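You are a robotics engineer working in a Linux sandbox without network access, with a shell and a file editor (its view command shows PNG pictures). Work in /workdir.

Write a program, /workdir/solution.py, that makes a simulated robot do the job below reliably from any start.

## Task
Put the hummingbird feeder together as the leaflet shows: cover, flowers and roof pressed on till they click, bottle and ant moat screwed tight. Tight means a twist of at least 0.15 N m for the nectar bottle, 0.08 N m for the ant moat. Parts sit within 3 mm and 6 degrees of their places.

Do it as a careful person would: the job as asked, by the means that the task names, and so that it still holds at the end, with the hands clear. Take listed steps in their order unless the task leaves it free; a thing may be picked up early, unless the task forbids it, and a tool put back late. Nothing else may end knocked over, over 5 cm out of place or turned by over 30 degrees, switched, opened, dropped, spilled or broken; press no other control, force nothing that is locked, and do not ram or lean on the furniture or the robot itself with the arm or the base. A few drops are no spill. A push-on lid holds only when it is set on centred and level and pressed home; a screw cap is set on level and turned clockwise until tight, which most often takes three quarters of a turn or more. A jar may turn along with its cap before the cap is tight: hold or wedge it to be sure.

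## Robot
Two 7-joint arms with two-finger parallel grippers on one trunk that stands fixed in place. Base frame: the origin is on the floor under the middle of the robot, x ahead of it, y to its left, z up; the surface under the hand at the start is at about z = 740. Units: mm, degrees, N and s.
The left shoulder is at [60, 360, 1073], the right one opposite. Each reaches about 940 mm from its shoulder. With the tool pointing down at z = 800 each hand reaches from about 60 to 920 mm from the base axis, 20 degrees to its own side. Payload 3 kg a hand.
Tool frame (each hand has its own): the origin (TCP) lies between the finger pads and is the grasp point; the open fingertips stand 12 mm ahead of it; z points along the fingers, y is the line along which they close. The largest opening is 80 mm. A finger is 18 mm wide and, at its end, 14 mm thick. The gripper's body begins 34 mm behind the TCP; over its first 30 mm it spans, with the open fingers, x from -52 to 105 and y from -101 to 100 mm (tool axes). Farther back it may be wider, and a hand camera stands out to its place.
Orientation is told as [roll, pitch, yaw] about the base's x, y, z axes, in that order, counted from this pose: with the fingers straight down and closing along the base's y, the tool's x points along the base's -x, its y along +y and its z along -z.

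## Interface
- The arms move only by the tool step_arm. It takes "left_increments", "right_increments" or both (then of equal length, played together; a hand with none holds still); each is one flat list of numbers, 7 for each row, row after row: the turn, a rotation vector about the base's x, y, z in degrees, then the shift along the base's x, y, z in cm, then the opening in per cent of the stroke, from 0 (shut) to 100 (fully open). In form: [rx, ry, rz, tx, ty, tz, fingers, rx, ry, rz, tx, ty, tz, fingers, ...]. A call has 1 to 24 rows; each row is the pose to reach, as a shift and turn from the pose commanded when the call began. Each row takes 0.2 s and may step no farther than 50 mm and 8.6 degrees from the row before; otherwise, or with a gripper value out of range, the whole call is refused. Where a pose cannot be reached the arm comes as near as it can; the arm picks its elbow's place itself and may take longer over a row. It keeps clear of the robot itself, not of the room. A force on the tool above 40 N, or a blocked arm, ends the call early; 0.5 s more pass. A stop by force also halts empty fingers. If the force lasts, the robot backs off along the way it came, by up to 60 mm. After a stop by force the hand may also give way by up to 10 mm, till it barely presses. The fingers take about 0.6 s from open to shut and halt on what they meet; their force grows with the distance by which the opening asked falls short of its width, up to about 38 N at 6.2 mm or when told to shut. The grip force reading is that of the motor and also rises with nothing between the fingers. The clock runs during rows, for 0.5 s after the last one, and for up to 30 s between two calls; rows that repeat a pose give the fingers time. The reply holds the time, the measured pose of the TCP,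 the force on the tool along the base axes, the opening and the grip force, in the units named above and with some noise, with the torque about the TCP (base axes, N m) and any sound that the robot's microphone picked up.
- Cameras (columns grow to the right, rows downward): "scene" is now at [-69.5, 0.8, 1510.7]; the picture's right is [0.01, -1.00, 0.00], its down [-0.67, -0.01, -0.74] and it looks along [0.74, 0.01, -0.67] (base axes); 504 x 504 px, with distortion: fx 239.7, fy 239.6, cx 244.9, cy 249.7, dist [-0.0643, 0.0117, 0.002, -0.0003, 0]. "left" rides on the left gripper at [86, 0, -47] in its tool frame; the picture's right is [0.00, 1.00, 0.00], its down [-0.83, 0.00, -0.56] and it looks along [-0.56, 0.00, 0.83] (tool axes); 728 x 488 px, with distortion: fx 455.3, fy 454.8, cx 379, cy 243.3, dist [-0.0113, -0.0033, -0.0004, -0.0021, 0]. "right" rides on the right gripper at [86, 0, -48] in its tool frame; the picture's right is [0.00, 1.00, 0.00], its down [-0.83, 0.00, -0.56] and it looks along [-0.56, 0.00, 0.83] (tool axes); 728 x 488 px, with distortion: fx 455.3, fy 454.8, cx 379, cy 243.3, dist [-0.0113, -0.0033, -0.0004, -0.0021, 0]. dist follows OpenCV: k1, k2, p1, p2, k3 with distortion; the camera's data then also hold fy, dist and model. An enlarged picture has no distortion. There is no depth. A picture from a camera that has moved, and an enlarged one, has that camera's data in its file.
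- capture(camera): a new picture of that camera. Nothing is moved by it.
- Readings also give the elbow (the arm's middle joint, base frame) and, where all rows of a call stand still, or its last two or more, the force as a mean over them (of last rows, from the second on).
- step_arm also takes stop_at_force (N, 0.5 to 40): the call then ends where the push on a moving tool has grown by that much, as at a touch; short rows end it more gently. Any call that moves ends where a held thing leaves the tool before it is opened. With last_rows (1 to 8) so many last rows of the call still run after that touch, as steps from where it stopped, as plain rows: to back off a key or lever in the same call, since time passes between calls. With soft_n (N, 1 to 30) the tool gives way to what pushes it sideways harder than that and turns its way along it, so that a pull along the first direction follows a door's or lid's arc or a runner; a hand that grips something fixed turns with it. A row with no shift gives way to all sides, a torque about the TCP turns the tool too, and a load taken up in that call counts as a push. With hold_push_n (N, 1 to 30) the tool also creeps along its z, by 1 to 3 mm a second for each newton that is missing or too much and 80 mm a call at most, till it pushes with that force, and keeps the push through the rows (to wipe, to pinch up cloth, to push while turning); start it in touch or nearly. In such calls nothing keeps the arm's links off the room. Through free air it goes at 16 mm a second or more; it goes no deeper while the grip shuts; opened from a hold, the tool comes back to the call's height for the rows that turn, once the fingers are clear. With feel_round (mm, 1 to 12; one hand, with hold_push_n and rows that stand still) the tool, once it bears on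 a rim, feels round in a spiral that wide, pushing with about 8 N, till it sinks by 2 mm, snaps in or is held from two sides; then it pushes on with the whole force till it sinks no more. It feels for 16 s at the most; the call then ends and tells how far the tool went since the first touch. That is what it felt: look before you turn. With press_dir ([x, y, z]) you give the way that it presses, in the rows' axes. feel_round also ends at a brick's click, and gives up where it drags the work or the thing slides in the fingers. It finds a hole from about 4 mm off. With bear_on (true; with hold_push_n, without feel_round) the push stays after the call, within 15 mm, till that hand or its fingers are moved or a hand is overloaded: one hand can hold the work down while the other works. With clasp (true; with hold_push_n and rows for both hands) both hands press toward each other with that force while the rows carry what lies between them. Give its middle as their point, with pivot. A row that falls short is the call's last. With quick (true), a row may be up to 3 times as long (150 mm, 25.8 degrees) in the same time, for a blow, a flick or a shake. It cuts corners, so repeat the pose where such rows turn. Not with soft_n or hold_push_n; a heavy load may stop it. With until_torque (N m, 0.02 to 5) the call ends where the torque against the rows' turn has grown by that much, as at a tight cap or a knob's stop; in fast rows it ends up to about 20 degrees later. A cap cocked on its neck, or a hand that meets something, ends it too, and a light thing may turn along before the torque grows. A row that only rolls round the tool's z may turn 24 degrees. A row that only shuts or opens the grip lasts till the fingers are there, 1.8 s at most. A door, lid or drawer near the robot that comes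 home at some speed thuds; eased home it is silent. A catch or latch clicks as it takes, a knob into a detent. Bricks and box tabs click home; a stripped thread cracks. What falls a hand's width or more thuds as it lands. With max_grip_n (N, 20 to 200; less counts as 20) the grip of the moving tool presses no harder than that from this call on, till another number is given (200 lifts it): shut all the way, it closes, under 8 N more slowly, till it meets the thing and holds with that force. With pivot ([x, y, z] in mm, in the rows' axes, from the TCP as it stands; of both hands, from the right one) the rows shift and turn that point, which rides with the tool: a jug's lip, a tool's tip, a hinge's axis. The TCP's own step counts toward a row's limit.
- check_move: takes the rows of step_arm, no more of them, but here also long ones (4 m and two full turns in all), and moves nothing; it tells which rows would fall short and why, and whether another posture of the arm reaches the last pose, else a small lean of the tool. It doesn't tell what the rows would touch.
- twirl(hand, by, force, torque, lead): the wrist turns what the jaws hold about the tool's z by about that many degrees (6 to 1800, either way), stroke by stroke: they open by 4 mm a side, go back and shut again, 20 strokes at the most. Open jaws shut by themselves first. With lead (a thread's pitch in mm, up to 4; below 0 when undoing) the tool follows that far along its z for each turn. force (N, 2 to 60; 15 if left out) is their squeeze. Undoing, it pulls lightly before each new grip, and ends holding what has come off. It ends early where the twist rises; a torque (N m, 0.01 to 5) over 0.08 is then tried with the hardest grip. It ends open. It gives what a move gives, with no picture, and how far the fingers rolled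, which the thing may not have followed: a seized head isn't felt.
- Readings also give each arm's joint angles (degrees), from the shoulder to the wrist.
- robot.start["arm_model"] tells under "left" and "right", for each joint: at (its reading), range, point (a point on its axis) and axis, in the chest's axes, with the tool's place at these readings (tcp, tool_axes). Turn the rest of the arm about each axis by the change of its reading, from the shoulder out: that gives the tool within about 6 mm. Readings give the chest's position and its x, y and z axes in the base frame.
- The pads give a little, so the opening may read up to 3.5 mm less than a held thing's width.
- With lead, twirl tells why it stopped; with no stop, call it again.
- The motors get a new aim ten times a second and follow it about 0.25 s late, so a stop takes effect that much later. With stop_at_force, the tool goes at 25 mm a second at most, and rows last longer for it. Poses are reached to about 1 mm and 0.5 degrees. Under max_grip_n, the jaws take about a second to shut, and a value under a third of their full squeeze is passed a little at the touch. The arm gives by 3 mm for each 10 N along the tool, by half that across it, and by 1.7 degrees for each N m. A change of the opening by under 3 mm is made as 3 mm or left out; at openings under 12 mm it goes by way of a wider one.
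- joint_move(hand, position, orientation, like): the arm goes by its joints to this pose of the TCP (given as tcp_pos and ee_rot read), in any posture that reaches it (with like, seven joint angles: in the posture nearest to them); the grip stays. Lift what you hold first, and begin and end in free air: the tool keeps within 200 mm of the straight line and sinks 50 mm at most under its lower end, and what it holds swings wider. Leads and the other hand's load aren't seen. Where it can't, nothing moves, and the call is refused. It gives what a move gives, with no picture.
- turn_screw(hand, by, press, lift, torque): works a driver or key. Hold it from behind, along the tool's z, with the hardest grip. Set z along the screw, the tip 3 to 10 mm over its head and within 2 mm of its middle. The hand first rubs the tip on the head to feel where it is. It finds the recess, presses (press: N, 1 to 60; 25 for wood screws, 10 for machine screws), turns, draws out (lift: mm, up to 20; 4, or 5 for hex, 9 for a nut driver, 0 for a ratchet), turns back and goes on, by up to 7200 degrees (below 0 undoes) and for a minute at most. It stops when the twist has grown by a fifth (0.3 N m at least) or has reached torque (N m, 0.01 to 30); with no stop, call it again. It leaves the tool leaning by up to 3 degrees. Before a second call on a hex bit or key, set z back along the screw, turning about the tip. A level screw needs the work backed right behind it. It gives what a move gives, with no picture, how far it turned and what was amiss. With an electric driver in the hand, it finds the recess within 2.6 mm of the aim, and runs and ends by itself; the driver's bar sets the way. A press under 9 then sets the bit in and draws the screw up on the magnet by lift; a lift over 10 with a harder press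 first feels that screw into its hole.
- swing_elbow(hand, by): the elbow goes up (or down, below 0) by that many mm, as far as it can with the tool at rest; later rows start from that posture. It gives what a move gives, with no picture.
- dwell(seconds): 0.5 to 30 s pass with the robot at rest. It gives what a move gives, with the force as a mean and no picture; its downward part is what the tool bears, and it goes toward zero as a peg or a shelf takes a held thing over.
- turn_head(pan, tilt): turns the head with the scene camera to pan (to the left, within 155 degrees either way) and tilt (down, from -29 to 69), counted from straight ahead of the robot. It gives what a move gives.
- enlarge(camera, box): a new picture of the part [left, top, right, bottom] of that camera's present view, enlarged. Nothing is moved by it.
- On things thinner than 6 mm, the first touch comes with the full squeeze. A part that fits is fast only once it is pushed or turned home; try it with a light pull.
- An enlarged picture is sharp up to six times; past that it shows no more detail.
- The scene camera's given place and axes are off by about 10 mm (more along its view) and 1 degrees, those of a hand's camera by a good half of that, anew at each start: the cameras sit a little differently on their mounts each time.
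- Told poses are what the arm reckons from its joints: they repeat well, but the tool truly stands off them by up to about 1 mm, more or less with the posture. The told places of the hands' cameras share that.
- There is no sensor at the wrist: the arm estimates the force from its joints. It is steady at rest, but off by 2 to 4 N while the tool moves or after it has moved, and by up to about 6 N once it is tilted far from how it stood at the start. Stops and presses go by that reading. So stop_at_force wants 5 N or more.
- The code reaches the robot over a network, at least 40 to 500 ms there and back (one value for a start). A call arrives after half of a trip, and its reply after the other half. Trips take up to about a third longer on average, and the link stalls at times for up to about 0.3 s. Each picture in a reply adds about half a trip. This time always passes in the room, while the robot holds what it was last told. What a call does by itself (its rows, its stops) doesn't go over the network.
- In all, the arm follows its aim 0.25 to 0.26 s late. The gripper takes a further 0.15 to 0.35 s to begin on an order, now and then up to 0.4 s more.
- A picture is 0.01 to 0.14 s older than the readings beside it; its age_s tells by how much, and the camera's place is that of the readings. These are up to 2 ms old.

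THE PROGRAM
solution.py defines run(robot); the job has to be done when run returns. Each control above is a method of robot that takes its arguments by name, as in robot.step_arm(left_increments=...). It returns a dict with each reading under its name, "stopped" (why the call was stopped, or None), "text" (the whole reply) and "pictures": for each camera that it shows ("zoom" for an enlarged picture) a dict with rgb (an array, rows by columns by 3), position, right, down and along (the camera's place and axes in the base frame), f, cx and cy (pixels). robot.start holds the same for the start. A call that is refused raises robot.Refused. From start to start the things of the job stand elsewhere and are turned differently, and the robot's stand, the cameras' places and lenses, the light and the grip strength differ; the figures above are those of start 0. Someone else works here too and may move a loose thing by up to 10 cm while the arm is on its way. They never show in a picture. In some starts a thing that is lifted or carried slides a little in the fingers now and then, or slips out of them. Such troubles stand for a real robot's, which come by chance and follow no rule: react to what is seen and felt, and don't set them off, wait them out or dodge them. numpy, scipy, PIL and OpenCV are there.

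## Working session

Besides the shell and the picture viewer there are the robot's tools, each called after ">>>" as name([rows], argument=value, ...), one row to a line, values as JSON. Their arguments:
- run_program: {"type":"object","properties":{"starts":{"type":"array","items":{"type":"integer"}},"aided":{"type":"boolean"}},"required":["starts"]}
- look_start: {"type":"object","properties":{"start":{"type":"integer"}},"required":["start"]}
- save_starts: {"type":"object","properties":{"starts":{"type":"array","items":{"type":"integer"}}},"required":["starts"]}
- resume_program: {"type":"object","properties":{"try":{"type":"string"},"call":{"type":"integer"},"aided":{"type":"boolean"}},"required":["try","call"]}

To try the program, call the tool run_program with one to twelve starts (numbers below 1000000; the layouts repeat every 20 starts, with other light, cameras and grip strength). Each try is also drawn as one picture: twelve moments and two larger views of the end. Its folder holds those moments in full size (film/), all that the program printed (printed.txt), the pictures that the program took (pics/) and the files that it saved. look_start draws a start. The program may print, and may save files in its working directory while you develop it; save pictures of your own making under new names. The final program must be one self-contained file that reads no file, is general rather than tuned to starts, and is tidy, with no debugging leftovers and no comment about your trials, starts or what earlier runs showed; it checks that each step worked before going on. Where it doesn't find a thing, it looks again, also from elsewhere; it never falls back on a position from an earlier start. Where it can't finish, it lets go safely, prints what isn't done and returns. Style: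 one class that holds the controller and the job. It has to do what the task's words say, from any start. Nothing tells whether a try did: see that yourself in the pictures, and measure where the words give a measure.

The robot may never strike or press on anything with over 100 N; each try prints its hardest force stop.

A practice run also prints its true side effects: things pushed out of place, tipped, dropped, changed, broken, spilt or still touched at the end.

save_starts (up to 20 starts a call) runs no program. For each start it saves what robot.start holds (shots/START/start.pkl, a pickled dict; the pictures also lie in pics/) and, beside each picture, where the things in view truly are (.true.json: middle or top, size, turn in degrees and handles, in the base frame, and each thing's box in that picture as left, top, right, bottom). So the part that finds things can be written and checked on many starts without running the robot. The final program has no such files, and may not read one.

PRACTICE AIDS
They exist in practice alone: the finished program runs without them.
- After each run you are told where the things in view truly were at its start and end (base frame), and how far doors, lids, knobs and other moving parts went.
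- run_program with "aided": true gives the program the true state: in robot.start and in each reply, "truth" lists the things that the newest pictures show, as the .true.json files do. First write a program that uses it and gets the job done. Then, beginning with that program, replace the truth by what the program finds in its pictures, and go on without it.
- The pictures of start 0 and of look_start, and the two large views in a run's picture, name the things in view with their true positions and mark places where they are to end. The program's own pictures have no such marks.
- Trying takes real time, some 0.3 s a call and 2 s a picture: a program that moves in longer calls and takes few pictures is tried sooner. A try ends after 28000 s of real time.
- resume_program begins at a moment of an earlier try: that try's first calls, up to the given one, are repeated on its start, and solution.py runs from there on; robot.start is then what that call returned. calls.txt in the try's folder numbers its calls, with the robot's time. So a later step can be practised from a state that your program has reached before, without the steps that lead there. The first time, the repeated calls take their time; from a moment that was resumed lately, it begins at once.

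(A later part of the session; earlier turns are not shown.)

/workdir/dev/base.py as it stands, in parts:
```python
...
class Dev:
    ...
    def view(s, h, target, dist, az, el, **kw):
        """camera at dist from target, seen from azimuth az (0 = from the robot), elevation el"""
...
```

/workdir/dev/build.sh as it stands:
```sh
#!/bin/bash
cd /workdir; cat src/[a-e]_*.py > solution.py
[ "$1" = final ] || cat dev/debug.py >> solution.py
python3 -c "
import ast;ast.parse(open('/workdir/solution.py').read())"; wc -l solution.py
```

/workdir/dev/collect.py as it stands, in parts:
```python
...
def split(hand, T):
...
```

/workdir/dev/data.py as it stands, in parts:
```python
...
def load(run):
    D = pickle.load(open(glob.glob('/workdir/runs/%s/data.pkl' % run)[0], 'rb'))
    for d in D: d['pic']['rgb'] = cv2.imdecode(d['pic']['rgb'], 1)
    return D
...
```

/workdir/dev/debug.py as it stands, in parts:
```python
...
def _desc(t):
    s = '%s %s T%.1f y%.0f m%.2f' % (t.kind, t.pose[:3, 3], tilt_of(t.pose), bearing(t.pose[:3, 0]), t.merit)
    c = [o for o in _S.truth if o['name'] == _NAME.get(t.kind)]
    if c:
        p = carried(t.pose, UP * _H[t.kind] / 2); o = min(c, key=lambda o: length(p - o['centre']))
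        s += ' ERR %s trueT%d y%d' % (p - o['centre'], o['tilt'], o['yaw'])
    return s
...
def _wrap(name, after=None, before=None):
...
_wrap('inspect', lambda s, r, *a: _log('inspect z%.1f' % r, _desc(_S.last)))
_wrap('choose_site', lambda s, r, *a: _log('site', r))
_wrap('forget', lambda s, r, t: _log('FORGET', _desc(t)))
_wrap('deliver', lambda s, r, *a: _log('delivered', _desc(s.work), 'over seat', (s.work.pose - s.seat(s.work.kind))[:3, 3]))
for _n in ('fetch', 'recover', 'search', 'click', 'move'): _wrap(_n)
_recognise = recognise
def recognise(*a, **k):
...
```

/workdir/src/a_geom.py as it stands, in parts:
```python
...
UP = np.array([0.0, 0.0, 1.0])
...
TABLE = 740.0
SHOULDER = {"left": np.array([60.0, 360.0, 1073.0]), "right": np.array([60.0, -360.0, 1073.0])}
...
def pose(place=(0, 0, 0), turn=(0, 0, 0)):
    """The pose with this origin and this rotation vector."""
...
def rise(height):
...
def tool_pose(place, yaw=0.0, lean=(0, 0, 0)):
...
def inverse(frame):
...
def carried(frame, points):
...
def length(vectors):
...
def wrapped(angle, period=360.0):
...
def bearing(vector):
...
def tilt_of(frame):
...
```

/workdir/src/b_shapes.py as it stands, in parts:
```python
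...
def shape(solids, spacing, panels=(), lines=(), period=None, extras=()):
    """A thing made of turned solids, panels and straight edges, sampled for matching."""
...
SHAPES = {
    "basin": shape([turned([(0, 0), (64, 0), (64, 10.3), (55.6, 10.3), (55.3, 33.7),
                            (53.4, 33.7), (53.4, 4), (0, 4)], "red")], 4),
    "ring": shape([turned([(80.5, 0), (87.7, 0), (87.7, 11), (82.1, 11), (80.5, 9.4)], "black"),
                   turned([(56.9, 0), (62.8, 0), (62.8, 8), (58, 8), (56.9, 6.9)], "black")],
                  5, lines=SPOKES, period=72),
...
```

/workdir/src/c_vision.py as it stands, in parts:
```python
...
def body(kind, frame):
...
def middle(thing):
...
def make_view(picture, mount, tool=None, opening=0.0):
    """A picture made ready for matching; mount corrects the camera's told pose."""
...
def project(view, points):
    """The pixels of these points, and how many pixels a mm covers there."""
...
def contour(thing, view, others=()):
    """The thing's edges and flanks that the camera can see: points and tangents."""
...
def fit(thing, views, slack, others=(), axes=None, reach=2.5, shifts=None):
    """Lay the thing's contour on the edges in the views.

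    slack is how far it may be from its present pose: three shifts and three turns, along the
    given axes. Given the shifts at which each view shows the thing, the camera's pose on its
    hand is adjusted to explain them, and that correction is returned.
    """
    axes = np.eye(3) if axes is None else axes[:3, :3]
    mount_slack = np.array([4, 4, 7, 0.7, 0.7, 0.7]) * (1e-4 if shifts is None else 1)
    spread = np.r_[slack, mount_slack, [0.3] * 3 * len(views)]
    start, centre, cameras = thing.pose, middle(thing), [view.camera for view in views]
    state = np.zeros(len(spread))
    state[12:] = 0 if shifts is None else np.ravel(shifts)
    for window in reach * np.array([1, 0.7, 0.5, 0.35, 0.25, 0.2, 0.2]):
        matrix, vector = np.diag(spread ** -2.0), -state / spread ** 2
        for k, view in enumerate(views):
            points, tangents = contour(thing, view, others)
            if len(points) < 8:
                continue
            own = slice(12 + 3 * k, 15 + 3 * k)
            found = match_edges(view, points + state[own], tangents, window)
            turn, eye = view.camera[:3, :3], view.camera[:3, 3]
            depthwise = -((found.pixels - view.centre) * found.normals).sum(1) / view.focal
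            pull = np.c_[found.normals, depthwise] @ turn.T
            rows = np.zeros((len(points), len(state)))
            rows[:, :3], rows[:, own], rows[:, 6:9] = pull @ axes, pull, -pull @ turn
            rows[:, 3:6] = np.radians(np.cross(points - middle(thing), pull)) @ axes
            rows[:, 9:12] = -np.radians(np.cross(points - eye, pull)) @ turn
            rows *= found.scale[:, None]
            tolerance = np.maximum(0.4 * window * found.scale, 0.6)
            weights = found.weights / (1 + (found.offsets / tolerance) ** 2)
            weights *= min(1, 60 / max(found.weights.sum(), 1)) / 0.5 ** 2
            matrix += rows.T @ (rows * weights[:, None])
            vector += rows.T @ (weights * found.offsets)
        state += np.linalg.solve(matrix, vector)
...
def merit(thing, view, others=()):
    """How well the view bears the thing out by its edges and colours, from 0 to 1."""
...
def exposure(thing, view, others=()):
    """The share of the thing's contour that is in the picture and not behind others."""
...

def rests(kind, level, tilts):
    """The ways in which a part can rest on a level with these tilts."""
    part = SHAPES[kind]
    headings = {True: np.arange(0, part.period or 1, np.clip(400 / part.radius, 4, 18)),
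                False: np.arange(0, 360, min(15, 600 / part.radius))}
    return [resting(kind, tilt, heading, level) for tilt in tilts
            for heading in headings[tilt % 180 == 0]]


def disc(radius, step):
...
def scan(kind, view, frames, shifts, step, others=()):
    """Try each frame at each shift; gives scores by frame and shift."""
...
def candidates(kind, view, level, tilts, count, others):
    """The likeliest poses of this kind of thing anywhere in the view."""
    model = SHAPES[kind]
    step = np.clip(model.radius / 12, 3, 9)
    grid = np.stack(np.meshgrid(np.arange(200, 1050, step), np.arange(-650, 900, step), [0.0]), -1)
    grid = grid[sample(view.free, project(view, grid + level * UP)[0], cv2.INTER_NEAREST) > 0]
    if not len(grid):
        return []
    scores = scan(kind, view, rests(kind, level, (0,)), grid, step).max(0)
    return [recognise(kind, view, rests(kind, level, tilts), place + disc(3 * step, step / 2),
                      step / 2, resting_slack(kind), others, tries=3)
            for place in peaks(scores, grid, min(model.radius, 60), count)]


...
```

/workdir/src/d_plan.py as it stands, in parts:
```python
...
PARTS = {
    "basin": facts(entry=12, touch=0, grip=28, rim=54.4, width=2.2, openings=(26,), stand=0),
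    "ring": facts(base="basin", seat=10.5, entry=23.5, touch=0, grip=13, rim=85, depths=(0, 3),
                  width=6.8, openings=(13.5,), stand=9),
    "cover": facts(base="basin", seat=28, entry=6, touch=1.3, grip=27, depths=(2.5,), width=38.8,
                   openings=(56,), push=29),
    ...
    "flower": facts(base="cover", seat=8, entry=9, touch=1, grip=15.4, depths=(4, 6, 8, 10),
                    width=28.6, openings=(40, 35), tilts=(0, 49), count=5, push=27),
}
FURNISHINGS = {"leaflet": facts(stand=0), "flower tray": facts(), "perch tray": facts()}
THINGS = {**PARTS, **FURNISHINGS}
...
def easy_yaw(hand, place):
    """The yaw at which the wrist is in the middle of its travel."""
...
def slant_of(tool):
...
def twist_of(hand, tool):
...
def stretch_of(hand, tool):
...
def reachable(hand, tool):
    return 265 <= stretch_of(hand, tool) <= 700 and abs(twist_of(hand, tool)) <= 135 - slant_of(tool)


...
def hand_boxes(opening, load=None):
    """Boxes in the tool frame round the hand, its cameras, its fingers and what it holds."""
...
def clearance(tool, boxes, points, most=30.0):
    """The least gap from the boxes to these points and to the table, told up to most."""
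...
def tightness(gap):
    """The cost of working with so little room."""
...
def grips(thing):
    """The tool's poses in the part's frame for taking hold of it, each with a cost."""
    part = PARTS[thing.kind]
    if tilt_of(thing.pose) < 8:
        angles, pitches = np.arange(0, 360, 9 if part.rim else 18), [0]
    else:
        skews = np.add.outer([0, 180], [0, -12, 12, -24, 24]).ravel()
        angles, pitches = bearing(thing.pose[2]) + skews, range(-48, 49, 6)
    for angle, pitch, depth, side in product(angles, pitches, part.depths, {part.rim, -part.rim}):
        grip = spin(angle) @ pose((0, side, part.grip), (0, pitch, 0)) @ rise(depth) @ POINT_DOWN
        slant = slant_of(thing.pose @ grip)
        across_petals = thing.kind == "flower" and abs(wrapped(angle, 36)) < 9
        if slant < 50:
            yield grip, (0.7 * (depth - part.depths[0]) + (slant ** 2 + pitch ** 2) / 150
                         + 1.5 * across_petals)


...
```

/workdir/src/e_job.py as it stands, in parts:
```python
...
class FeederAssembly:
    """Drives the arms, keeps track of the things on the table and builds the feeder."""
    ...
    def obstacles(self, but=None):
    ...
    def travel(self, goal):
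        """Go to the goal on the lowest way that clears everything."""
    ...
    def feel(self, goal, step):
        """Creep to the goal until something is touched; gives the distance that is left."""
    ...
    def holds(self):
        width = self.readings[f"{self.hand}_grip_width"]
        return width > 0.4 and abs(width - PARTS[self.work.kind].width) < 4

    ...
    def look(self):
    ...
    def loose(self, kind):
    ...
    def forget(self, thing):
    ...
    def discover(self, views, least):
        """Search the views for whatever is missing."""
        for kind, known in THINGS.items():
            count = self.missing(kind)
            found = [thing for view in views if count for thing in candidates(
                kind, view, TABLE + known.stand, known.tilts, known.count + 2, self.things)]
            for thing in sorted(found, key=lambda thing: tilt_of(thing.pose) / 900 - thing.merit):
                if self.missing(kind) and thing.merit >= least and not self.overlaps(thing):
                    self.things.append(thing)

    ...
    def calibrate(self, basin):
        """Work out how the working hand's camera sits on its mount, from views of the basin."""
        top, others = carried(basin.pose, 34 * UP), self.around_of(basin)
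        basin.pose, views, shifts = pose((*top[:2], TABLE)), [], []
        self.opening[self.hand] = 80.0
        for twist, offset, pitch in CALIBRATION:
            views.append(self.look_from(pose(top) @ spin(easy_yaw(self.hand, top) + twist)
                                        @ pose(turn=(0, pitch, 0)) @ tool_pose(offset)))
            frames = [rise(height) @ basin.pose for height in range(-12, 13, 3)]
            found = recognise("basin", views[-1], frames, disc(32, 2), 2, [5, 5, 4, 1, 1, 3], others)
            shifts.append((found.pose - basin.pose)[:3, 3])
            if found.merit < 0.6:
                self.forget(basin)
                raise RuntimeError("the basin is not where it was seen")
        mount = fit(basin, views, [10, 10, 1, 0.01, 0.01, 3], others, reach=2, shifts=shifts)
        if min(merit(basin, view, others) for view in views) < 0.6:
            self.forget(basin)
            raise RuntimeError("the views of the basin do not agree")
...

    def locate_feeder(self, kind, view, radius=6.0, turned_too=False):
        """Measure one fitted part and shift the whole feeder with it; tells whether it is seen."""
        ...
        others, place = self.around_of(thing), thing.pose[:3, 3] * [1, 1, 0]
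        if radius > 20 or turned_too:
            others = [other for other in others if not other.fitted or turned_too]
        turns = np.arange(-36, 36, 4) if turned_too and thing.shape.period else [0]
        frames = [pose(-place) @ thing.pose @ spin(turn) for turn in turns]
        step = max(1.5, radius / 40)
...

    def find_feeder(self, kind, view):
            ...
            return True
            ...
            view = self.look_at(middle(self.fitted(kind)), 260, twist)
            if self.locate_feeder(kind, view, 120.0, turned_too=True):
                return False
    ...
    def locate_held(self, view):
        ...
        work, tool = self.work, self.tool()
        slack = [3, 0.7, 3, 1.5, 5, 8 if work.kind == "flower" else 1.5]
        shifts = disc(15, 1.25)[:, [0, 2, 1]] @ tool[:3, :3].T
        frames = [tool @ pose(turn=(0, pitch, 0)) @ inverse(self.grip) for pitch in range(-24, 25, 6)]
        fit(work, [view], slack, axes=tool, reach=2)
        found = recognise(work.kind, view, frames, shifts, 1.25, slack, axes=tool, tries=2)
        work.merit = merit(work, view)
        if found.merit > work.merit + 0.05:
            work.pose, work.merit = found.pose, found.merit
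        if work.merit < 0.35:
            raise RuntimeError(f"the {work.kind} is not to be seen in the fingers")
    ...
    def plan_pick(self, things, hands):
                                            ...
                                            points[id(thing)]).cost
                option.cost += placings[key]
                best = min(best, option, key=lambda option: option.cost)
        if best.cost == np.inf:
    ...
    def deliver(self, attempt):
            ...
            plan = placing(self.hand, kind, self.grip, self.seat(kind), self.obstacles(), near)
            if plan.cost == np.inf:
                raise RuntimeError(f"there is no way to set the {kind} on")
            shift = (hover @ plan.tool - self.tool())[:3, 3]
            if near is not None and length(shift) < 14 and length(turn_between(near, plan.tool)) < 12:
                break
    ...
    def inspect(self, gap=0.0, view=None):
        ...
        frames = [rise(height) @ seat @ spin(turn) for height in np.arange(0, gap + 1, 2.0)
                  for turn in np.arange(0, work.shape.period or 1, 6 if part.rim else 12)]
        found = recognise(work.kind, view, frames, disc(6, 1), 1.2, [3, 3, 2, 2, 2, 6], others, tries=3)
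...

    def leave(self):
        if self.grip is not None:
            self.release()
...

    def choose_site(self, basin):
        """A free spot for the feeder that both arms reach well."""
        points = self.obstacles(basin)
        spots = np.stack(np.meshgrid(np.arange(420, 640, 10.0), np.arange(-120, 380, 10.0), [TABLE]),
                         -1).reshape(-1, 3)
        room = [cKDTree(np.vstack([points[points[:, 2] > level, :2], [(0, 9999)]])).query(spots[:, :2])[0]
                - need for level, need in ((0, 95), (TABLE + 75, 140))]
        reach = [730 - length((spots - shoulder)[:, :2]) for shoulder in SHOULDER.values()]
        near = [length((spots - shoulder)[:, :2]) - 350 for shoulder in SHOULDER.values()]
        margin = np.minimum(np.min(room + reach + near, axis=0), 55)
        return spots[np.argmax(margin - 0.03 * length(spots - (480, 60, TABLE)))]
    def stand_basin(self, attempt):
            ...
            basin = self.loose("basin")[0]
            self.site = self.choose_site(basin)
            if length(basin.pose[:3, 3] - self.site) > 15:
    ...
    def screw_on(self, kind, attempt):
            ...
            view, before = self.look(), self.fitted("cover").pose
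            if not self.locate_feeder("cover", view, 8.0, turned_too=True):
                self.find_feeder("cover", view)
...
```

View /workdir/pics/a.png

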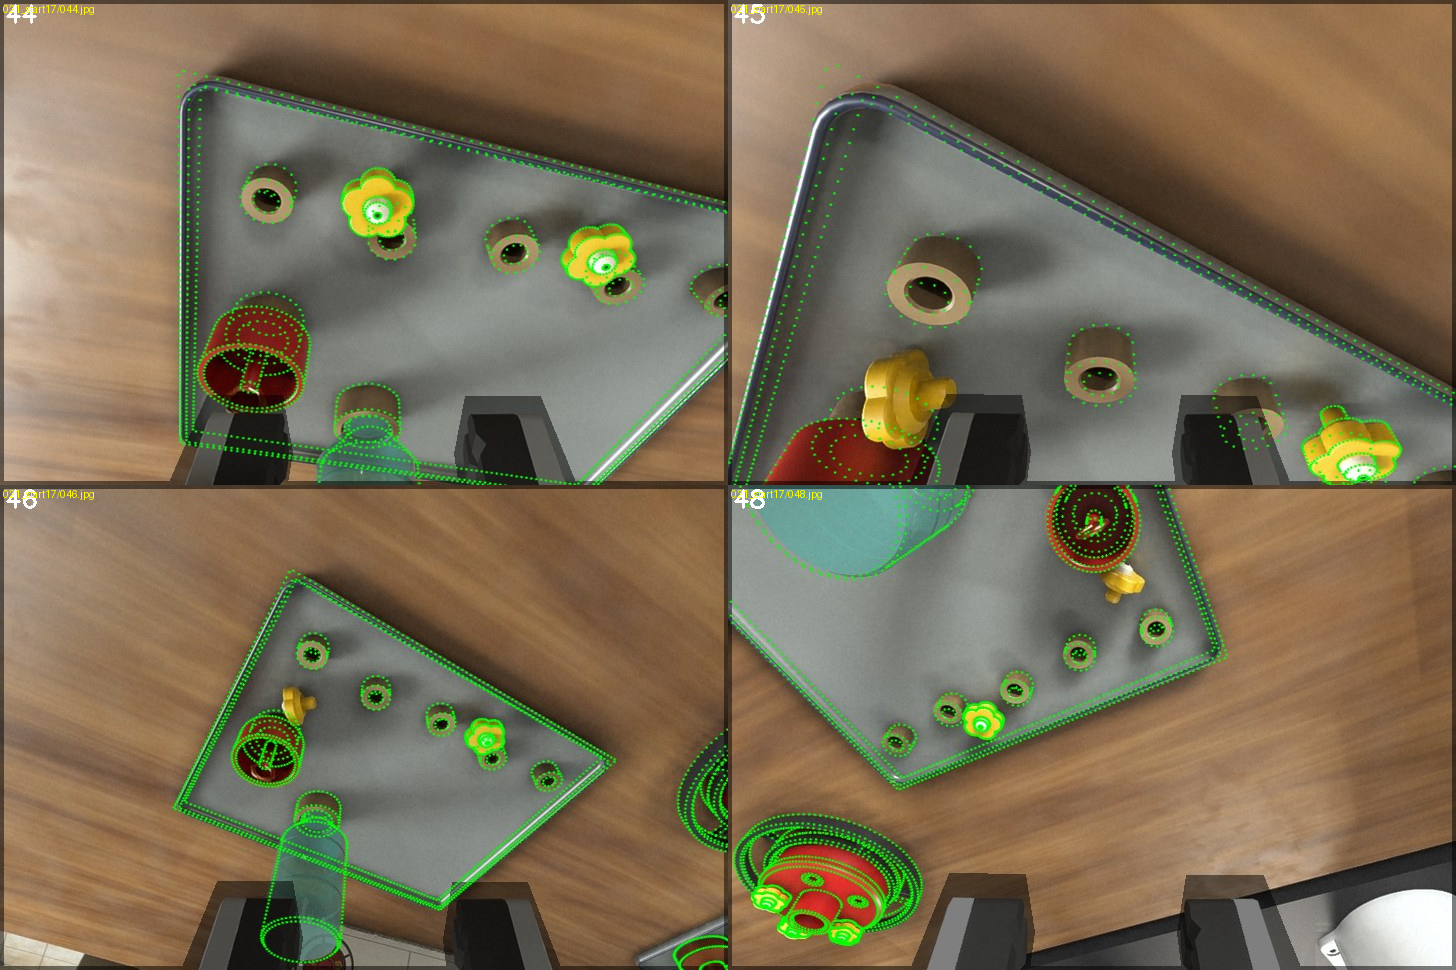

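```bash
cd /workdir && python3 - <<'E'
def sub(p, pairs):
    s=open(p).read()
    for a,b in pairs:
        assert s.count(a)==1,(p,a,s.count(a))
        s=s.replace(a,b)
    open(p,'w').write(s)
sub('src/c_vision.py',[
('''    slack is how far it may be from its present pose: three shifts and three turns, along the
    given axes. Given''','''    slack is how far it may be from its present pose: three shifts and three turns, about its
    middle or in the given frame. Given'''),
('''    axes = np.eye(3) if axes is None else axes[:3, :3]
''','''    axes, centre = (np.eye(3), middle(thing)) if axes is None else (axes[:3, :3], axes[:3, 3])
'''),
('''    start, centre, cameras = thing.pose, middle(thing), [view.camera for view in views]
''','''    start, cameras = thing.pose, [view.camera for view in views]
'''),
('np.cross(points - middle(thing), pull)','np.cross(points - centre - axes @ state[:3], pull)'),
('''def rests(kind, level, tilts):
    """The ways in which a part can rest on a level with these tilts."""
    part = SHAPES[kind]
    headings = {True: np.arange(0, part.period or 1, np.clip(400 / part.radius, 4, 18)),
                False: np.arange(0, 360, min(15, 600 / part.radius))}
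''','''def turns_of(model):
    """Turns about the shape's own axis that cover the ways it can look."""
    return np.arange(0, model.period or 1, np.clip(200 / model.radius, 4, 18))


def rests(kind, level, tilts):
    """The ways in which a part can rest on a level with these tilts."""
    model = SHAPES[kind]
    headings = {True: turns_of(model), False: np.arange(0, 360, min(15, 600 / model.radius))}
'''),
('''    scores = scan(kind, view, rests(kind, level, (0,)), grid, step).max(0)
''','''    frames = rests(kind, level, tilts[:1]) + rests(kind, level, tilts[1:2])[::3]
    scores = scan(kind, view, frames, grid, step, others).max(0)
'''.replace(', others)',')')),
])
sub('src/d_plan.py',[
("tilts=(0, 49), count=5","tilts=(0, 49, 90, 155), count=5"),
('''    return 265 <= stretch_of(hand, tool) <= 700 and abs(twist_of(hand, tool)) <= 135 - slant_of(tool)
''','''    slant = slant_of(tool)
    return slant < 52 and 275 < stretch_of(hand, tool) < 700 and abs(twist_of(hand, tool)) < 135 - slant
'''),
('''        skews = np.add.outer([0, 180], [0, -12, 12, -24, 24]).ravel()
        angles, pitches = bearing(thing.pose[2]) + skews, range(-48, 49, 6)
''','''        skews = np.add.outer([0, 180], [0, -12, 12, -24, 24]).ravel()
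        angles, pitches = bearing(thing.pose[2]) + skews, range(-174, 180, 6)
'''),
('''            yield grip, (0.7 * (depth - part.depths[0]) + (slant ** 2 + pitch ** 2) / 150
''','''            yield grip, (0.7 * (depth - part.depths[0]) + (slant ** 2 + pitch ** 2) / 250
'''),
])
sub('src/e_job.py',[
('''                kind, view, TABLE + known.stand, known.tilts, known.count + 2, self.things)]
''','''                kind, view, TABLE + known.stand, known.tilts, known.count + 2, self.things)
                if exposure(thing, view, self.things) > 0.4]
'''),
('''    def locate_feeder(self, kind, view, radius=6.0, turned_too=False):''','''    def locate_feeder(self, kind, view, radius=8.0):'''),
('''        if radius > 20 or turned_too:
            others = [other for other in others if not other.fitted or turned_too]
        turns = np.arange(-36, 36, 4) if turned_too and thing.shape.period else [0]
''','''        if radius > 20:
            others = [other for other in others if not other.fitted]
        turns = wrapped(turns_of(thing.shape), 72)
'''),
('120.0, turned_too=True)','120.0)'),
('view, 8.0, turned_too=True)','view)'),
('''        slack = [3, 0.7, 3, 1.5, 5, 8 if work.kind == "flower" else 1.5]
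        shifts = disc(15, 1.25)[:, [0, 2, 1]] @ tool[:3, :3].T
        frames = [tool @ pose(turn=(0, pitch, 0)) @ inverse(self.grip) for pitch in range(-24, 25, 6)]
        fit(work, [view], slack, axes=tool, reach=2)
        found = recognise(work.kind, view, frames, shifts, 1.25, slack, axes=tool, tries=2)
        work.merit = merit(work, view)
        if found.merit > work.merit + 0.05:
            work.pose, work.merit = found.pose, found.merit
''','''        swivel = {"flower": 18, "ring": 14, "basin": 8}.get(work.kind, 0)
        work.merit = -1.0
        for slide, droop in ((2.5, 0), (12, 30)):
            if work.merit < 0.65:
                turns = product(range(-droop, droop + 1, 5), np.linspace(-swivel, swivel, swivel + 1))
                frames = [tool @ pose(turn=(0, *turn)) @ inverse(self.grip) for turn in turns]
                found = recognise(work.kind, view, frames, disc(slide, 1.25) @ tool[:3, [0, 2, 1]].T,
                                  1.25, [1.5, 0.7, 1.5, 0.4, 0.6 + droop / 15, 3], axes=tool, tries=3)
                if found.merit > work.merit + 0.1:
                    work.pose, work.merit = found.pose, found.merit
'''),
('''                option.cost += placings[key]
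''','''                option.cost += min(placings[key], 40)
'''),
('''            if plan.cost == np.inf:
                raise RuntimeError(f"there is no way to set the {kind} on")
''','''            if plan.cost == np.inf:
                self.put_down()
                raise RuntimeError(f"the {kind} needs another grip")
'''),
('''                  for turn in np.arange(0, work.shape.period or 1, 6 if part.rim else 12)]''','''                  for turn in turns_of(work.shape)]'''),
('''    def leave(self):
''','''    def put_down(self):
        """Set the held part on a free spot of the table, as upright as the grip allows."""
        work, choices = self.work, []
        spot, boxes = self.free_spot(work, [self.hand]), hand_boxes(PARTS[work.kind].width + 9)
        for twist, pitch in product(range(-90, 91, 15), range(-48, 49, 3)):
            tool = tool_pose(spot, easy_yaw(self.hand, spot) + twist) @ pose(turn=(0, pitch, 0))
            bulk = carried(tool @ inverse(self.grip), work.shape.bulk)
            tool = pose(spot - (*bulk[:, :2].mean(0), bulk[:, 2].min())) @ tool
            if reachable(self.hand, tool):
                choices.append((tilt_of(tool @ inverse(self.grip)) + abs(twist) / 30
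                                + tightness(clearance(tool, boxes, self.obstacles(), 5) + 3), tool))
        tool = min(choices, key=lambda choice: choice[0])[1]
        self.travel(rise(25) @ tool)
        self.feel(rise(-2) @ tool, 3)
        work.pose = self.tool() @ inverse(self.grip)
        self.leave()
        self.forget(work)
        self.work = None

    def leave(self):
'''),
('''    def choose_site(self, basin):
        """A free spot for the feeder that both arms reach well."""
        points = self.obstacles(basin)
        spots = np.stack(np.meshgrid(np.arange(420, 640, 10.0), np.arange(-120, 380, 10.0), [TABLE]),
''','''    def free_spot(self, thing, hands):
        """A spot on the table with room round it that these hands reach well."""
        points, shoulders = self.obstacles(thing), [SHOULDER[hand] for hand in hands]
        spots = np.stack(np.meshgrid(np.arange(430, 700, 10.0), np.arange(-400, 500, 10.0), [TABLE]),
'''),
('''        reach = [730 - length((spots - shoulder)[:, :2]) for shoulder in SHOULDER.values()]
        near = [length((spots - shoulder)[:, :2]) - 350 for shoulder in SHOULDER.values()]
''','''        reach = [730 - length((spots - shoulder)[:, :2]) for shoulder in shoulders]
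        near = [length((spots - shoulder)[:, :2]) - 350 for shoulder in shoulders]
'''),
('self.site = self.choose_site(basin)','self.site = self.free_spot(basin, SHOULDER)'),
])
sub('dev/debug.py',[("_wrap('choose_site'","_wrap('free_spot'"),("'fetch', 'recover',","'fetch', 'put_down', 'recover',")])
E
dev/build.sh
```

```text
1434 solution.py
```

>>> run_program(starts=[0,4,10], aided=true)

```text
start 0: the program ran to its end; ended at 186 s after 69 calls; force stops 0; side effects: none; picture: runs/022_start0/film.png
truly, at the start (base frame, mm): feeder basin middle [689.0, 187.0, 757.0], turned -169.0 degrees; perch ring middle [701.0, 520.0, 757.0], turned -78.0 degrees; neck washer middle [662.0, 364.0, 754.0], turned -78.0 degrees; feeder cover middle [769.0, -64.0, 762.0], turned -96.0 degrees; feeder flower middle [647.0, -13.0, 759.0], turned -96.0 degrees; feeder flower middle [659.0, -88.0, 756.0], turned 50.0 degrees; feeder flower middle [518.0, -128.0, 752.0], turned -80.0 degrees; feeder flower middle [471.0, -43.0, 752.0], turned -101.0 degrees; feeder flower middle [623.0, -236.0, 759.0], turned -4.0 degrees; nectar bottle middle [772.0, -175.0, 808.0], turned -96.0 degrees; copper roof middle [784.0, 389.0, 769.0], turned -78.0 degrees; ant moat middle [705.0, -238.0, 775.0], turned -96.0 degrees; perch tray middle [710.0, 476.0, 748.0], turned -78.0 degrees; flower tray middle [716.0, -133.0, 751.0], turned -96.0 degrees
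truly, at the end (base frame, mm): feeder basin middle [450.0, 119.0, 757.0], turned 57.0 degrees; perch ring middle [451.0, 118.0, 756.0], turned -127.0 degrees; neck washer middle [662.0, 364.0, 754.0], turned -78.0 degrees; feeder cover middle [769.0, -64.0, 762.0], turned -96.0 degrees; feeder flower middle [647.0, -13.0, 759.0], turned -96.0 degrees; feeder flower middle [659.0, -88.0, 756.0], turned 50.0 degrees; feeder flower middle [518.0, -128.0, 752.0], turned -80.0 degrees; feeder flower middle [471.0, -43.0, 752.0], turned -101.0 degrees; feeder flower middle [623.0, -236.0, 759.0], turned -4.0 degrees; nectar bottle middle [772.0, -175.0, 808.0], turned -96.0 degrees; copper roof middle [784.0, 389.0, 769.0], turned -78.0 degrees; ant moat middle [705.0, -238.0, 775.0], turned -96.0 degrees; yellow t-shirt middle [660.0, 802.0, 762.0], its own corners (two of the hem, then the upper outer ends) [[683.0, 751.0, 743.0], [654.0, 806.0, 742.0], [722.0, 834.0, 741.0], [545.0, 758.0, 741.0]], the middle of its top edge [625.0, 847.0, 742.0], 22% lying open
Trying again: there is no way to take hold of the cover.
Trying again: there is no way to take hold of the cover.
Trying again: there is no way to take hold of the cover.
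Trying again: there is no way to take hold of the cover.
Trying again: there is no way to take hold of the cover.
Trying again: there is no way to take hold of the cover.
Trying again: there is no way to take hold of the cover.
Not done: cover, flower 1, flower 2, flower 3, flower 4, flower 5, washer, bottle, roof, ant moat

start 4: the program ran to its end; ended at 232 s after 78 calls; force stops 0; side effects: feeder perch is still touched; picture: runs/022_start4/film.png
truly, at the start (base frame, mm): feeder basin middle [765.0, 192.0, 757.0], turned 100.0 degrees; perch ring middle [740.0, 530.0, 757.0], turned -91.0 degrees; neck washer middle [668.0, 386.0, 754.0], turned -91.0 degrees; feeder cover middle [764.0, -51.0, 762.0], turned -89.0 degrees; feeder flower middle [636.0, -16.0, 759.0], turned -89.0 degrees; feeder flower middle [528.0, -60.0, 752.0], turned -70.0 degrees; feeder flower middle [606.0, -123.0, 756.0], turned -156.0 degrees; feeder flower middle [652.0, -155.0, 755.0], turned 5.0 degrees; feeder flower middle [641.0, -240.0, 759.0], turned 3.0 degrees; nectar bottle middle [781.0, -161.0, 808.0], turned -89.0 degrees; copper roof middle [793.0, 384.0, 769.0], turned -91.0 degrees; ant moat middle [722.0, -232.0, 775.0], turned -89.0 degrees; flower tray middle [720.0, -127.0, 751.0], turned -89.0 degrees
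truly, at the end (base frame, mm): feeder basin middle [459.0, 92.0, 757.0], turned -40.0 degrees; perch ring middle [384.0, 684.0, 1036.0], turned -62.0 degrees; neck washer middle [668.0, 386.0, 754.0], turned -91.0 degrees; feeder cover middle [764.0, -51.0, 762.0], turned -89.0 degrees; feeder flower middle [636.0, -16.0, 759.0], turned -89.0 degrees; feeder flower middle [528.0, -60.0, 752.0], turned -70.0 degrees; feeder flower middle [606.0, -123.0, 756.0], turned -156.0 degrees; feeder flower middle [652.0, -155.0, 755.0], turned 5.0 degrees; feeder flower middle [641.0, -240.0, 759.0], turned 3.0 degrees; nectar bottle middle [781.0, -161.0, 808.0], turned -89.0 degrees; copper roof middle [793.0, 384.0, 769.0], turned -91.0 degrees; ant moat middle [722.0, -232.0, 775.0], turned -89.0 degrees; yellow t-shirt middle [660.0, 802.0, 762.0], its own corners (two of the hem, then the upper outer ends) [[683.0, 751.0, 743.0], [654.0, 806.0, 742.0], [722.0, 834.0, 741.0], [545.0, 758.0, 741.0]], the middle of its top edge [625.0, 847.0, 742.0], 22% lying open
Trying again: the ring is not to be seen in the fingers.
Trying again: the ring is not to be seen in the fingers.
Trying again: the ring is not to be seen in the fingers.
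Trying again: the ring is not to be seen in the fingers.
Trying again: the ring is not to be seen in the fingers.
Trying again: the ring is not to be seen in the fingers.
Trying again: the ring is not to be seen in the fingers.
Not done: perch ring, cover, flower 1, flower 2, flower 3, flower 4, flower 5, washer, bottle, roof, ant moat

start 10: the program ran to its end; ended at 590 s after 226 calls; force stops 0; side effects: feeder flower is still touched; picture: runs/022_start10/film.png
truly, at the start (base frame, mm): feeder basin middle [605.0, 176.0, 757.0], turned -7.0 degrees; perch ring middle [681.0, 519.0, 757.0], turned -86.0 degrees; neck washer middle [622.0, 370.0, 754.0], turned -86.0 degrees; feeder cover middle [705.0, -55.0, 762.0], turned -90.0 degrees; feeder flower middle [578.0, -18.0, 759.0], turned -90.0 degrees; feeder flower middle [474.0, -106.0, 752.0], turned -36.0 degrees; feeder flower middle [511.0, -37.0, 751.0], turned -37.0 degrees; feeder flower middle [605.0, -116.0, 755.0], turned -43.0 degrees; feeder flower middle [578.0, -242.0, 759.0], turned 2.0 degrees; nectar bottle middle [720.0, -165.0, 808.0], turned -90.0 degrees; copper roof middle [747.0, 379.0, 769.0], turned -86.0 degrees; ant moat middle [660.0, -235.0, 775.0], turned -90.0 degrees; flower tray middle [660.0, -130.0, 751.0], turned -90.0 degrees; perch tray middle [684.0, 475.0, 748.0], turned -86.0 degrees; feeder leaflet middle [955.0, 206.0, 873.0], turned -96.0 degrees
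truly, at the end (base frame, mm): feeder basin middle [433.0, 121.0, 757.0], turned -135.0 degrees; perch ring middle [433.0, 121.0, 756.0], turned -129.0 degrees; neck washer middle [622.0, 370.0, 754.0], turned -86.0 degrees; feeder cover middle [433.0, 121.0, 786.0], turned -95.0 degrees; feeder flower middle [467.0, 141.0, 788.0], turned -141.0 degrees; feeder flower middle [424.0, 160.0, 788.0], turned 18.0 degrees; feeder flower middle [511.0, -37.0, 751.0], turned -37.0 degrees; feeder flower middle [377.0, -521.0, 1036.0], turned -77.0 degrees; feeder flower middle [393.0, 124.0, 788.0], turned 49.0 degrees; nectar bottle middle [720.0, -165.0, 808.0], turned -90.0 degrees; copper roof middle [747.0, 379.0, 769.0], turned -86.0 degrees; ant moat middle [660.0, -235.0, 775.0], turned -90.0 degrees; yellow t-shirt middle [610.0, 802.0, 762.0], its own corners (two of the hem, then the upper outer ends) [[633.0, 751.0, 743.0], [604.0, 806.0, 742.0], [672.0, 834.0, 741.0], [495.0, 758.0, 742.0]], the middle of its top edge [575.0, 847.0, 742.0], 22% lying open
Trying again: the flower is not where it was seen.
Trying again: the flower is not where it was seen.
Trying again: the flower stops 11.4 mm over its place.
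Trying again: the flower stops 11.6 mm over its place.
Trying again: the flower stops 11.9 mm over its place.
Trying again: the flower stops 11.6 mm over its place.
Trying again: the flower stops 8.7 mm over its place.
Not done: flower 4, flower 5, washer, bottle, roof, ant moat
```

```bash
cd /workdir; grep "cover\|tray\|leaflet\|bottle" runs/022_start0/log.txt | cut -c1-170 | head -14; echo; grep -A30 "lay_in" runs/022_start4/log.txt | cut -c1-170 | head -16; echo;  cut -c1-190 runs/022_start10/log.txt | awk '/plug_in/{f++} f>=4' | head -52 | cut -c1-180
```

```text
   9.9 c6    new cover [773.5 -64.8 741.5] T0.1 y30 m0.85 ERR [ 4.5 -0.9 -2.5] trueT0 y-96
   9.9 c6    new bottle [ 761.4 -176.7  739.1] T3.0 y0 m0.61 ERR [-7.4 -2.5 -5. ] trueT0 y-96
   9.9 c6    new leaflet [846.3   1.8 740. ] T0.0 y-97 m0.52
   9.9 c6    new flower tray [708.9 470.  740. ] T0.0 y-168 m0.59
 126.7 c49   observe True cover [767.4 -66.6 745.9] T0.0 y30 m0.81 ERR [-1.6 -2.6  1.9] trueT0 y-96
 126.7 c49   observe True bottle [ 771.7 -177.2  745. ] T0.0 y-0 m0.63 ERR [-0.3 -2.2  1. ] trueT0 y-96
 126.7 c49   observe False leaflet [846.3   1.8 740. ] T0.0 y-97 m0.52
 126.7 c49   observe True flower tray [709.9 474.7 740. ] T0.0 y-168 m0.62
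 149.6 c51    observe True flower tray [709.5 476.5 740.1] T0.0 y-168 m0.55
 176.4 c65  ===== press_on cover
 176.4 c65     RAISE plan_pick RuntimeError('there is no way to take hold of the cover')
 178.9 c66     RAISE plan_pick RuntimeError('there is no way to take hold of the cover')
 180.5 c67     RAISE plan_pick RuntimeError('there is no way to take hold of the cover')
 182.2 c68     RAISE plan_pick RuntimeError('there is no way to take hold of the cover')

 145.7 c49  ===== lay_in ring
 145.7 c49    plan left ring [739.3 529.4 752.5] T0.0 y49 m0.86 ERR [-0.7 -0.6  1. ] trueT0 y-91 cost14.9 open14 slant0 pitch0 gz16.0 tw4
 163.6 c51    LOOK 18 left [693.8 457.8 878.8] tw4 sl0 j7 -54.6 cpu90
 163.6 c51    observe True ring [739.7 529.8 752.4] T0.0 y48 m0.82 ERR [-0.3 -0.2  0.9] trueT0 y-91
 163.6 c51    observe True perch tray [738.8 484.6 740.2] T0.0 y-1 m0.79
 163.6 c51    plan left ring [739.7 529.8 752.4] T0.0 y48 m0.82 ERR [-0.3 -0.2  0.9] trueT0 y-91 cost14.4 open14 slant0 pitch0 gz16.0 tw4
 167.3 c53    LOOK 19 left [694.  458.7 803.6] tw4 sl0 j7 -57.1 cpu91
 167.3 c53    observe True ring [739.5 529.9 752.4] T0.0 y68 m0.84 ERR [-0.5 -0.1  0.9] trueT0 y-91
 167.3 c53    plan left ring [739.6 529.9 752.4] T0.0 y68 m0.84 ERR [-0.4 -0.1  0.9] trueT0 y-91 cost14.4 open14 slant0 pitch0 gz16.0 tw5
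 173.6 c55    ARM left {'stop_at_force': 7} [695.3, 457.5, 768.5] [0.0, 0.3, -31.3] F [-0.2, -0.3, 0.8] M [-0.01, -0.16, -0.17] w 13.8 []
 175.2 c56    ARM left {} [695.2, 457.4, 768.7] [0.4, -0.1, -31.3] F [-0.2, -0.3, 0.8] M [0.04, -0.18, -0.13] w 5.2 []
 181.0 c59    LOOK 20 left [374.7  87.3 876.2] tw-1 sl0 j7 -45.4 cpu92
 181.0 c59     RAISE locate_held RuntimeError('the ring is not to be seen in the fingers')
 188.1 c62    LOOK 21 left [374.6  86.8 875.8] tw-1 sl0 j7 -45.3 cpu95
 188.1 c62     RAISE locate_held RuntimeError('the ring is not to be seen in the fingers')
 195.1 c65    LOOK 22 left [375.   86.8 875.8] tw-1 sl1 j7 -45.7 cpu98

 338.6 c152  ===== plug_in flower
 338.6 c152    plan left flower [500.2 742.5 744.8] T52.6 y-130 m0.62 ERR [ 82.3 588.7 -35.9] trueT0 y17 cost22.0 open40 slant29 pitch24 gz22.7 tw52
 361.5 c156    LOOK 41 left [544.9 794.8 858.4] tw52 sl29 j7 -6.4 cpu126
 361.5 c156    observe True flower [495.4 753.3 746. ] T88.1 y-163 m0.54 ERR [ 82.9 595.9 -41.6] trueT0 y17
 361.5 c156    plan left flower [495.4 753.3 746. ] T88.1 y-163 m0.54 ERR [ 82.9 595.9 -41.6] trueT0 y17 cost81.0 open40 slant16 pitch72 gz18.5 tw23
 366.5 c158    LOOK 42 left [522.3 760.8 789.6] tw24 sl16 j7 -35.1 cpu128
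 366.5 c158    observe False flower [495.4 753.3 746. ] T88.1 y-163 m0.54 ERR [ 82.9 595.9 -41.6] trueT0 y17
 366.5 c158    FORGET flower [495.4 753.3 746. ] T88.1 y-163 m0.54 ERR [ 82.9 595.9 -41.6] trueT0 y17
 366.5 c158    RAISE fetch RuntimeError('the flower is not where it was seen')
 371.1 c161     LOOK 43 left [452.2 737.  985.9] tw21 sl0 j7 -29.1 cpu129
 382.6 c163     LOOK 44 left [510.7 815.3 986.5] tw-94 sl0 j7 -147.7 cpu136
 396.6 c166     LOOK 45 left [503.7 698.9 986.2] tw94 sl0 j7 37.0 cpu143
 396.6 c166     new flower [587.1 771.1 749.2] T52.6 y-107 m0.62 ERR [166.1 619.2 -31.5] trueT0 y17
 396.6 c166    plan left flower [587.1 771.1 749.2] T52.6 y-107 m0.62 ERR [166.1 619.2 -31.5] trueT0 y17 cost19.4 open40 slant24 pitch30 gz22.3 tw64
 411.3 c168    LOOK 46 left [593.8 830.  866.2] tw62 sl24 j7 2.9 cpu155
 411.3 c168    observe False flower [587.1 771.1 749.2] T52.6 y-107 m0.62 ERR [166.1 619.2 -31.5] trueT0 y17
 411.3 c168    FORGET flower [587.1 771.1 749.2] T52.6 y-107 m0.62 ERR [166.1 619.2 -31.5] trueT0 y17
 411.3 c168    RAISE fetch RuntimeError('the flower is not where it was seen')
 415.9 c171     LOOK 47 left [556.6 733.1 996.8] tw63 sl0 j7 4.2 cpu156
 428.3 c173     LOOK 48 left [597.3 837.9 996. ] tw-94 sl0 j7 -145.6 cpu163
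 442.4 c176     LOOK 49 left [583.4 723.  996.5] tw94 sl0 j7 31.2 cpu170
 455.9 c179     LOOK 50 left [ 560.   249.2 1130.1] tw-32 sl0 j7 -71.9 cpu177
 463.2 c182     LOOK 51 right [ 520.2 -259.4 1130.4] tw33 sl0 j7 -85.0 cpu178
 463.2 c182     observe True bottle [ 719.3 -164.8  746. ] T0.0 y0 m0.85 ERR [-0.7  0.2  2. ] trueT0 y-90
 463.2 c182     observe True roof [749.7 387.4 743.2] T0.0 y0 m0.67 ERR [ 2.7  8.4 -2.8] trueT0 y-86
 463.2 c182     observe True moat [ 660.6 -233.4  743.9] T0.0 y-0 m0.83 ERR [ 0.6  1.6 -0.1] trueT0 y-90
 463.2 c182     observe True washer [622.1 365.4 757. ] T0.0 y-0 m0.66 ERR [ 0.1 -4.6  5.5] trueT0 y-86
 463.2 c182     observe True flower [512.  -51.1 742. ] T49.5 y-90 m0.81 ERR [-2.9 -5.9 -1.2] trueT49 y-37
 463.2 c182     observe True leaflet [862.6 221.  740.1] T0.0 y-6 m0.91
 463.2 c182     observe True flower tray [ 660.2 -128.7  740.2] T0.0 y0 m0.86
 463.2 c182     observe True perch tray [684.4 474.5 740.2] T0.0 y4 m0.75
 463.2 c182     new flower [ 596.2 -127.9  746.5] T48.4 y-152 m0.69 ERR [-1.6 -6.5 -0.5] trueT49 y-43
 463.2 c182    plan right flower [ 596.2 -127.9  746.5] T48.4 y-152 m0.69 ERR [-1.6 -6.5 -0.5] trueT49 y-43 cost22.3 open40 slant11 pitch42 gz22.8 tw-44
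 497.0 c184    LOOK 52 right [606.9 -98.8 874.6] tw-45 sl11 j7 19.7 cpu214
 497.0 c184    observe True flower [ 600.4 -121.6  746.2] T49.7 y-157 m0.76 ERR [ 1.8  1.  -1. ] trueT49 y-43
 497.0 c184    observe True bottle [ 719.3 -164.   745.4] T0.0 y0 m0.70 ERR [-0.7  1.   1.4] trueT0 y-90
 497.0 c184    observe True moat [ 660.4 -233.8  744.7] T0.0 y0 m0.88 ERR [0.4 1.2 0.7] trueT0 y-90
 497.0 c184    observe True flower [515.9 -47.3 749.4] T50.6 y-92 m0.83 ERR [ 0.6 -2.1  6. ] trueT49 y-37
 497.0 c184    observe True flower tray [ 659.9 -128.9  740.3] T0.0 y0 m0.69
 497.0 c184    plan right flower [ 600.4 -121.6  746.2] T49.7 y-157 m0.76 ERR [ 1.8  1.  -1. ] trueT49 y-43 cost31.4 open40 slant9 pitch48 gz22.1 tw-34
 506.5 c186    LOOK 53 right [ 605.  -107.   800.4] tw-35 sl9 j7 17.8 cpu220
 506.5 c186    observe True flower [ 599.3 -122.2  748.1] T49.2 y-122 m0.79 ERR [0.5 0.4 0.9] trueT49 y-43
 506.5 c186    plan right flower [ 599.5 -121.9  748. ] T49.2 y-127 m0.79 ERR [0.8 0.7 0.8] trueT49 y-43 cost28.4 open35 slant9 pitch48 gz22.1 tw-34
 515.6 c188    ARM right {'stop_at_force': 7} [606.4, -112.4, 768.2] [-8.9, 0.5, 38.5] F [0.8, -1.9, 3.1] M [0.19, -0.06, 0.09] w 35.1 []
 516.9 c189    ARM right {} [606.4, -112.4, 768.7] [-8.9, 0.5, 38.5] F [-0.6, -2.4, 4.1] M [0.22, -0.22, 0.05] w 27.0 []
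 523.1 c192    LOOK 54 right [417.2  78.9 853.4] tw3 sl48 j7 -22.7 cpu225
 523.1 c192    held flower [419.2 101.  836.2] T16.5 y-70 m0.63 ERR [-0.3 10.9  5.7] trueT2 y12 change [-13.2   4.6   5.2] [11.  12.5  5.9]
 523.1 c192    feeder True cover [433.2 121.8 768.6] T0.0 y31 m0.84 ERR [ 0.2 -0.2  0.6] trueT0 y-95 merit 0.74
 528.4 c194    LOOK 55 right [413.6  69.2 853.3] tw-23 sl33 j7 -7.7 cpu228
 528.4 c194    held flower [416.6  78.9 831.2] T0.5 y-90 m0.75 ERR [1.5 4.8 3.2] trueT17 y-7 change [ 6.5 -1.9  0.3] [-0.   0.6 -0.4]
 528.4 c194    feeder True cover [432.5 121.6 768.6] T0.0 y31 m0.84 ERR [-0.5 -0.4  0.6] trueT0 y-95 merit 0.86
 531.6 c196    LOOK 56 right [411.7  76.4 853.5] tw-45 sl33 j7 -0.2 cpu229
```

```bash
cd /workdir
cat > dev/rp.py <<'E'
import pickle, glob, sys, time, os
for _f in sorted(glob.glob('/workdir/src/[a-e]_*.py')): exec(compile(open(_f).read(), _f, 'exec'))
np.set_printoptions(suppress=True, linewidth=220, precision=1)
NAME = {'basin': 'feeder basin', 'ring': 'perch ring', 'washer': 'neck washer', 'cover': 'feeder cover', 'crown': 'feeder cover', 'flower': 'feeder flower', 'bottle': 'nectar bottle', 'roof': 'copper roof', 'moat': 'ant moat', 'flower tray': 'flower tray', 'perch tray': 'perch tray', 'leaflet': 'feeder leaflet'}
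HH = {'basin': 34, 'ring': 11, 'washer': 5, 'cover': 36, 'crown': 36, 'flower': 24, 'bottle': 128, 'roof': 46, 'moat': 62, 'flower tray': 22, 'perch tray': 16, 'leaflet': 266}
def rdir(run): return glob.glob('/workdir/runs/%s' % run.replace('_', '_start', 1) if 'start' not in run else run)[0]
def load(run, n):
    d = pickle.load(open('%s/v/%03d.pkl' % (rdir(run), n), 'rb')); d['pic']['rgb'] = cv2.imdecode(d['pic']['rgb'], 1); return d
def job(run, n):
    d = load(run, n); st = d['state']; j = FeederAssembly.__new__(FeederAssembly); j.work = None; j.things = []
    for k, v in st.items():
        if k != 'things': setattr(j, k, v)
    for e in st['things']:
        t = body(e['kind'], e['pose']); t.fitted = e['fitted']; t.merit = e['merit']; j.things.append(t)
        if e['work']: j.work = t
    j.tool = lambda hand=None: d['tool']
    j.readings = {j.hand + '_grip_width': d['width']}
    v = make_view(d['pic'], j.mounts.get(j.hand, np.eye(4)), d['tool'], d['width']); v.rgb = d['pic']['rgb']; v.truth = d['truth']
    return j, v
def err(t, truth):
    c = [o for o in truth if o['name'] == NAME.get(t.kind)]
    if not c: return None, None
    p = carried(t.pose, UP * HH[t.kind] / 2 + (66 * (t.kind == 'leaflet'), 0, 0)); o = min(c, key=lambda o: length(p - o['centre']))
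    return p - o['centre'], o
def desc(t, truth=()):
    s = '%s %s T%.1f y%.0f m%.2f' % (t.kind, t.pose[:3, 3], tilt_of(t.pose), bearing(t.pose[:3, 0]), t.merit)
    e, o = err(t, truth)
    return s + (' ERR %s trueT%d y%d' % (e, o['tilt'], o['yaw']) if o else '')
def draw(v, things, label=''):
    im = v.rgb.copy(); im[v.free == 0] //= 2
    for t in things:
        for x, y in project(v, contour(t, v)[0])[0]:
            if 0 < x < 728 and 0 < y < 488: cv2.circle(im, (int(x * 8), int(y * 8)), 7, (0, 255, 0), -1, cv2.LINE_AA, 3)
    cv2.putText(im, label, (5, 22), 0, .7, (255, 255, 255), 2)
    return im
def sheet(ims, cols=2, sc=1.0):
    ims = [cv2.resize(i, None, fx=sc, fy=sc, interpolation=cv2.INTER_AREA) for i in ims]
    ims += [0 * ims[0]] * (-len(ims) % cols)
    cv2.imwrite('/workdir/pics/a.png', np.vstack([np.hstack(ims[k:k + cols]) for k in range(0, len(ims), cols)])[..., ::-1])
def looks(run, key):
    """numbers of the LOOKs that are followed by a log line containing key"""
    out, n = [], None
    for l in open(rdir(run) + '/log.txt'):
        if ' LOOK ' in l: n = int(l.split('LOOK')[1].split()[0])
        elif key in l and n not in out: out.append(n)
    return out
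E
cat > /tmp/t.py <<'E'
exec(open('/workdir/dev/rp.py').read())
ims=[]
for run,n in (('022_4',20),('022_4',19),('022_10',54),('022_10',53)):
    j,v=job(run,n); ims.append(draw(v,[j.work] if j.work else j.loose('ring')+j.loose('flower'),run+' %d'%n))
for n in (1,2):
    j,v=job('022_0',n); f=[]
    for k in FURNISHINGS:
        t0=time.time();c=candidates(k,v,TABLE+THINGS[k].stand,(0,),3,[]); 
        for t in c: print(n,desc(t,v.truth),'%.2f'%exposure(t,v), '%.0fs'%(time.time()-t0))
        f.append(max(c,key=lambda t:t.merit))
    ims.append(draw(v,f))
sheet(ims)
E
python3 /tmp/t.py
```

```text
1 leaflet [930.1 101.  740. ] T0.0 y9 m0.86 0.39 2s
1 leaflet [555.8 621.7 740. ] T0.0 y-169 m0.48 0.57 2s
1 leaflet [924.2 133.1 740. ] T0.0 y9 m0.54 0.36 2s
1 flower tray [712.3 470.6 740. ] T0.0 y-168 m0.55 1.00 4s
1 flower tray [718.1 426.2 740. ] T0.0 y12 m0.37 1.00 4s
1 flower tray [699.  531.7 740. ] T0.0 y-171 m0.35 1.00 4s
1 perch tray [708.9 470.2 740. ] T0.0 y12 m0.72 1.00 3s
1 perch tray [698.8 529.9 740. ] T0.0 y12 m0.40 1.00 3s
1 perch tray [1030.3  184.6  740. ] T0.0 y-171 m0.42 0.74 3s
2 leaflet [922.3 100.8 740. ] T0.0 y7 m0.80 0.26 2s
2 leaflet [846.3   1.8 740. ] T0.0 y-97 m0.52 0.55 2s
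2 leaflet [877.2  -1.9 740. ] T0.0 y-97 m0.48 0.52 2s
2 flower tray [ 703.6 -135.5  740. ] T0.0 y-7 m0.58 1.00 4s
2 flower tray [1065.7   34.2  740. ] T0.0 y-80 m0.42 0.70 4s
2 flower tray [1059.     1.2  740. ] T0.0 y-163 m0.36 0.66 4s
2 perch tray [ 702.9 -135.5  740. ] T0.0 y172 m0.51 1.00 3s
2 perch tray [1067.1   35.8  740. ] T0.0 y-81 m0.51 0.62 3s
2 perch tray [1061.7  -11.3  740. ] T0.0 y15 m0.41 0.70 3s
```

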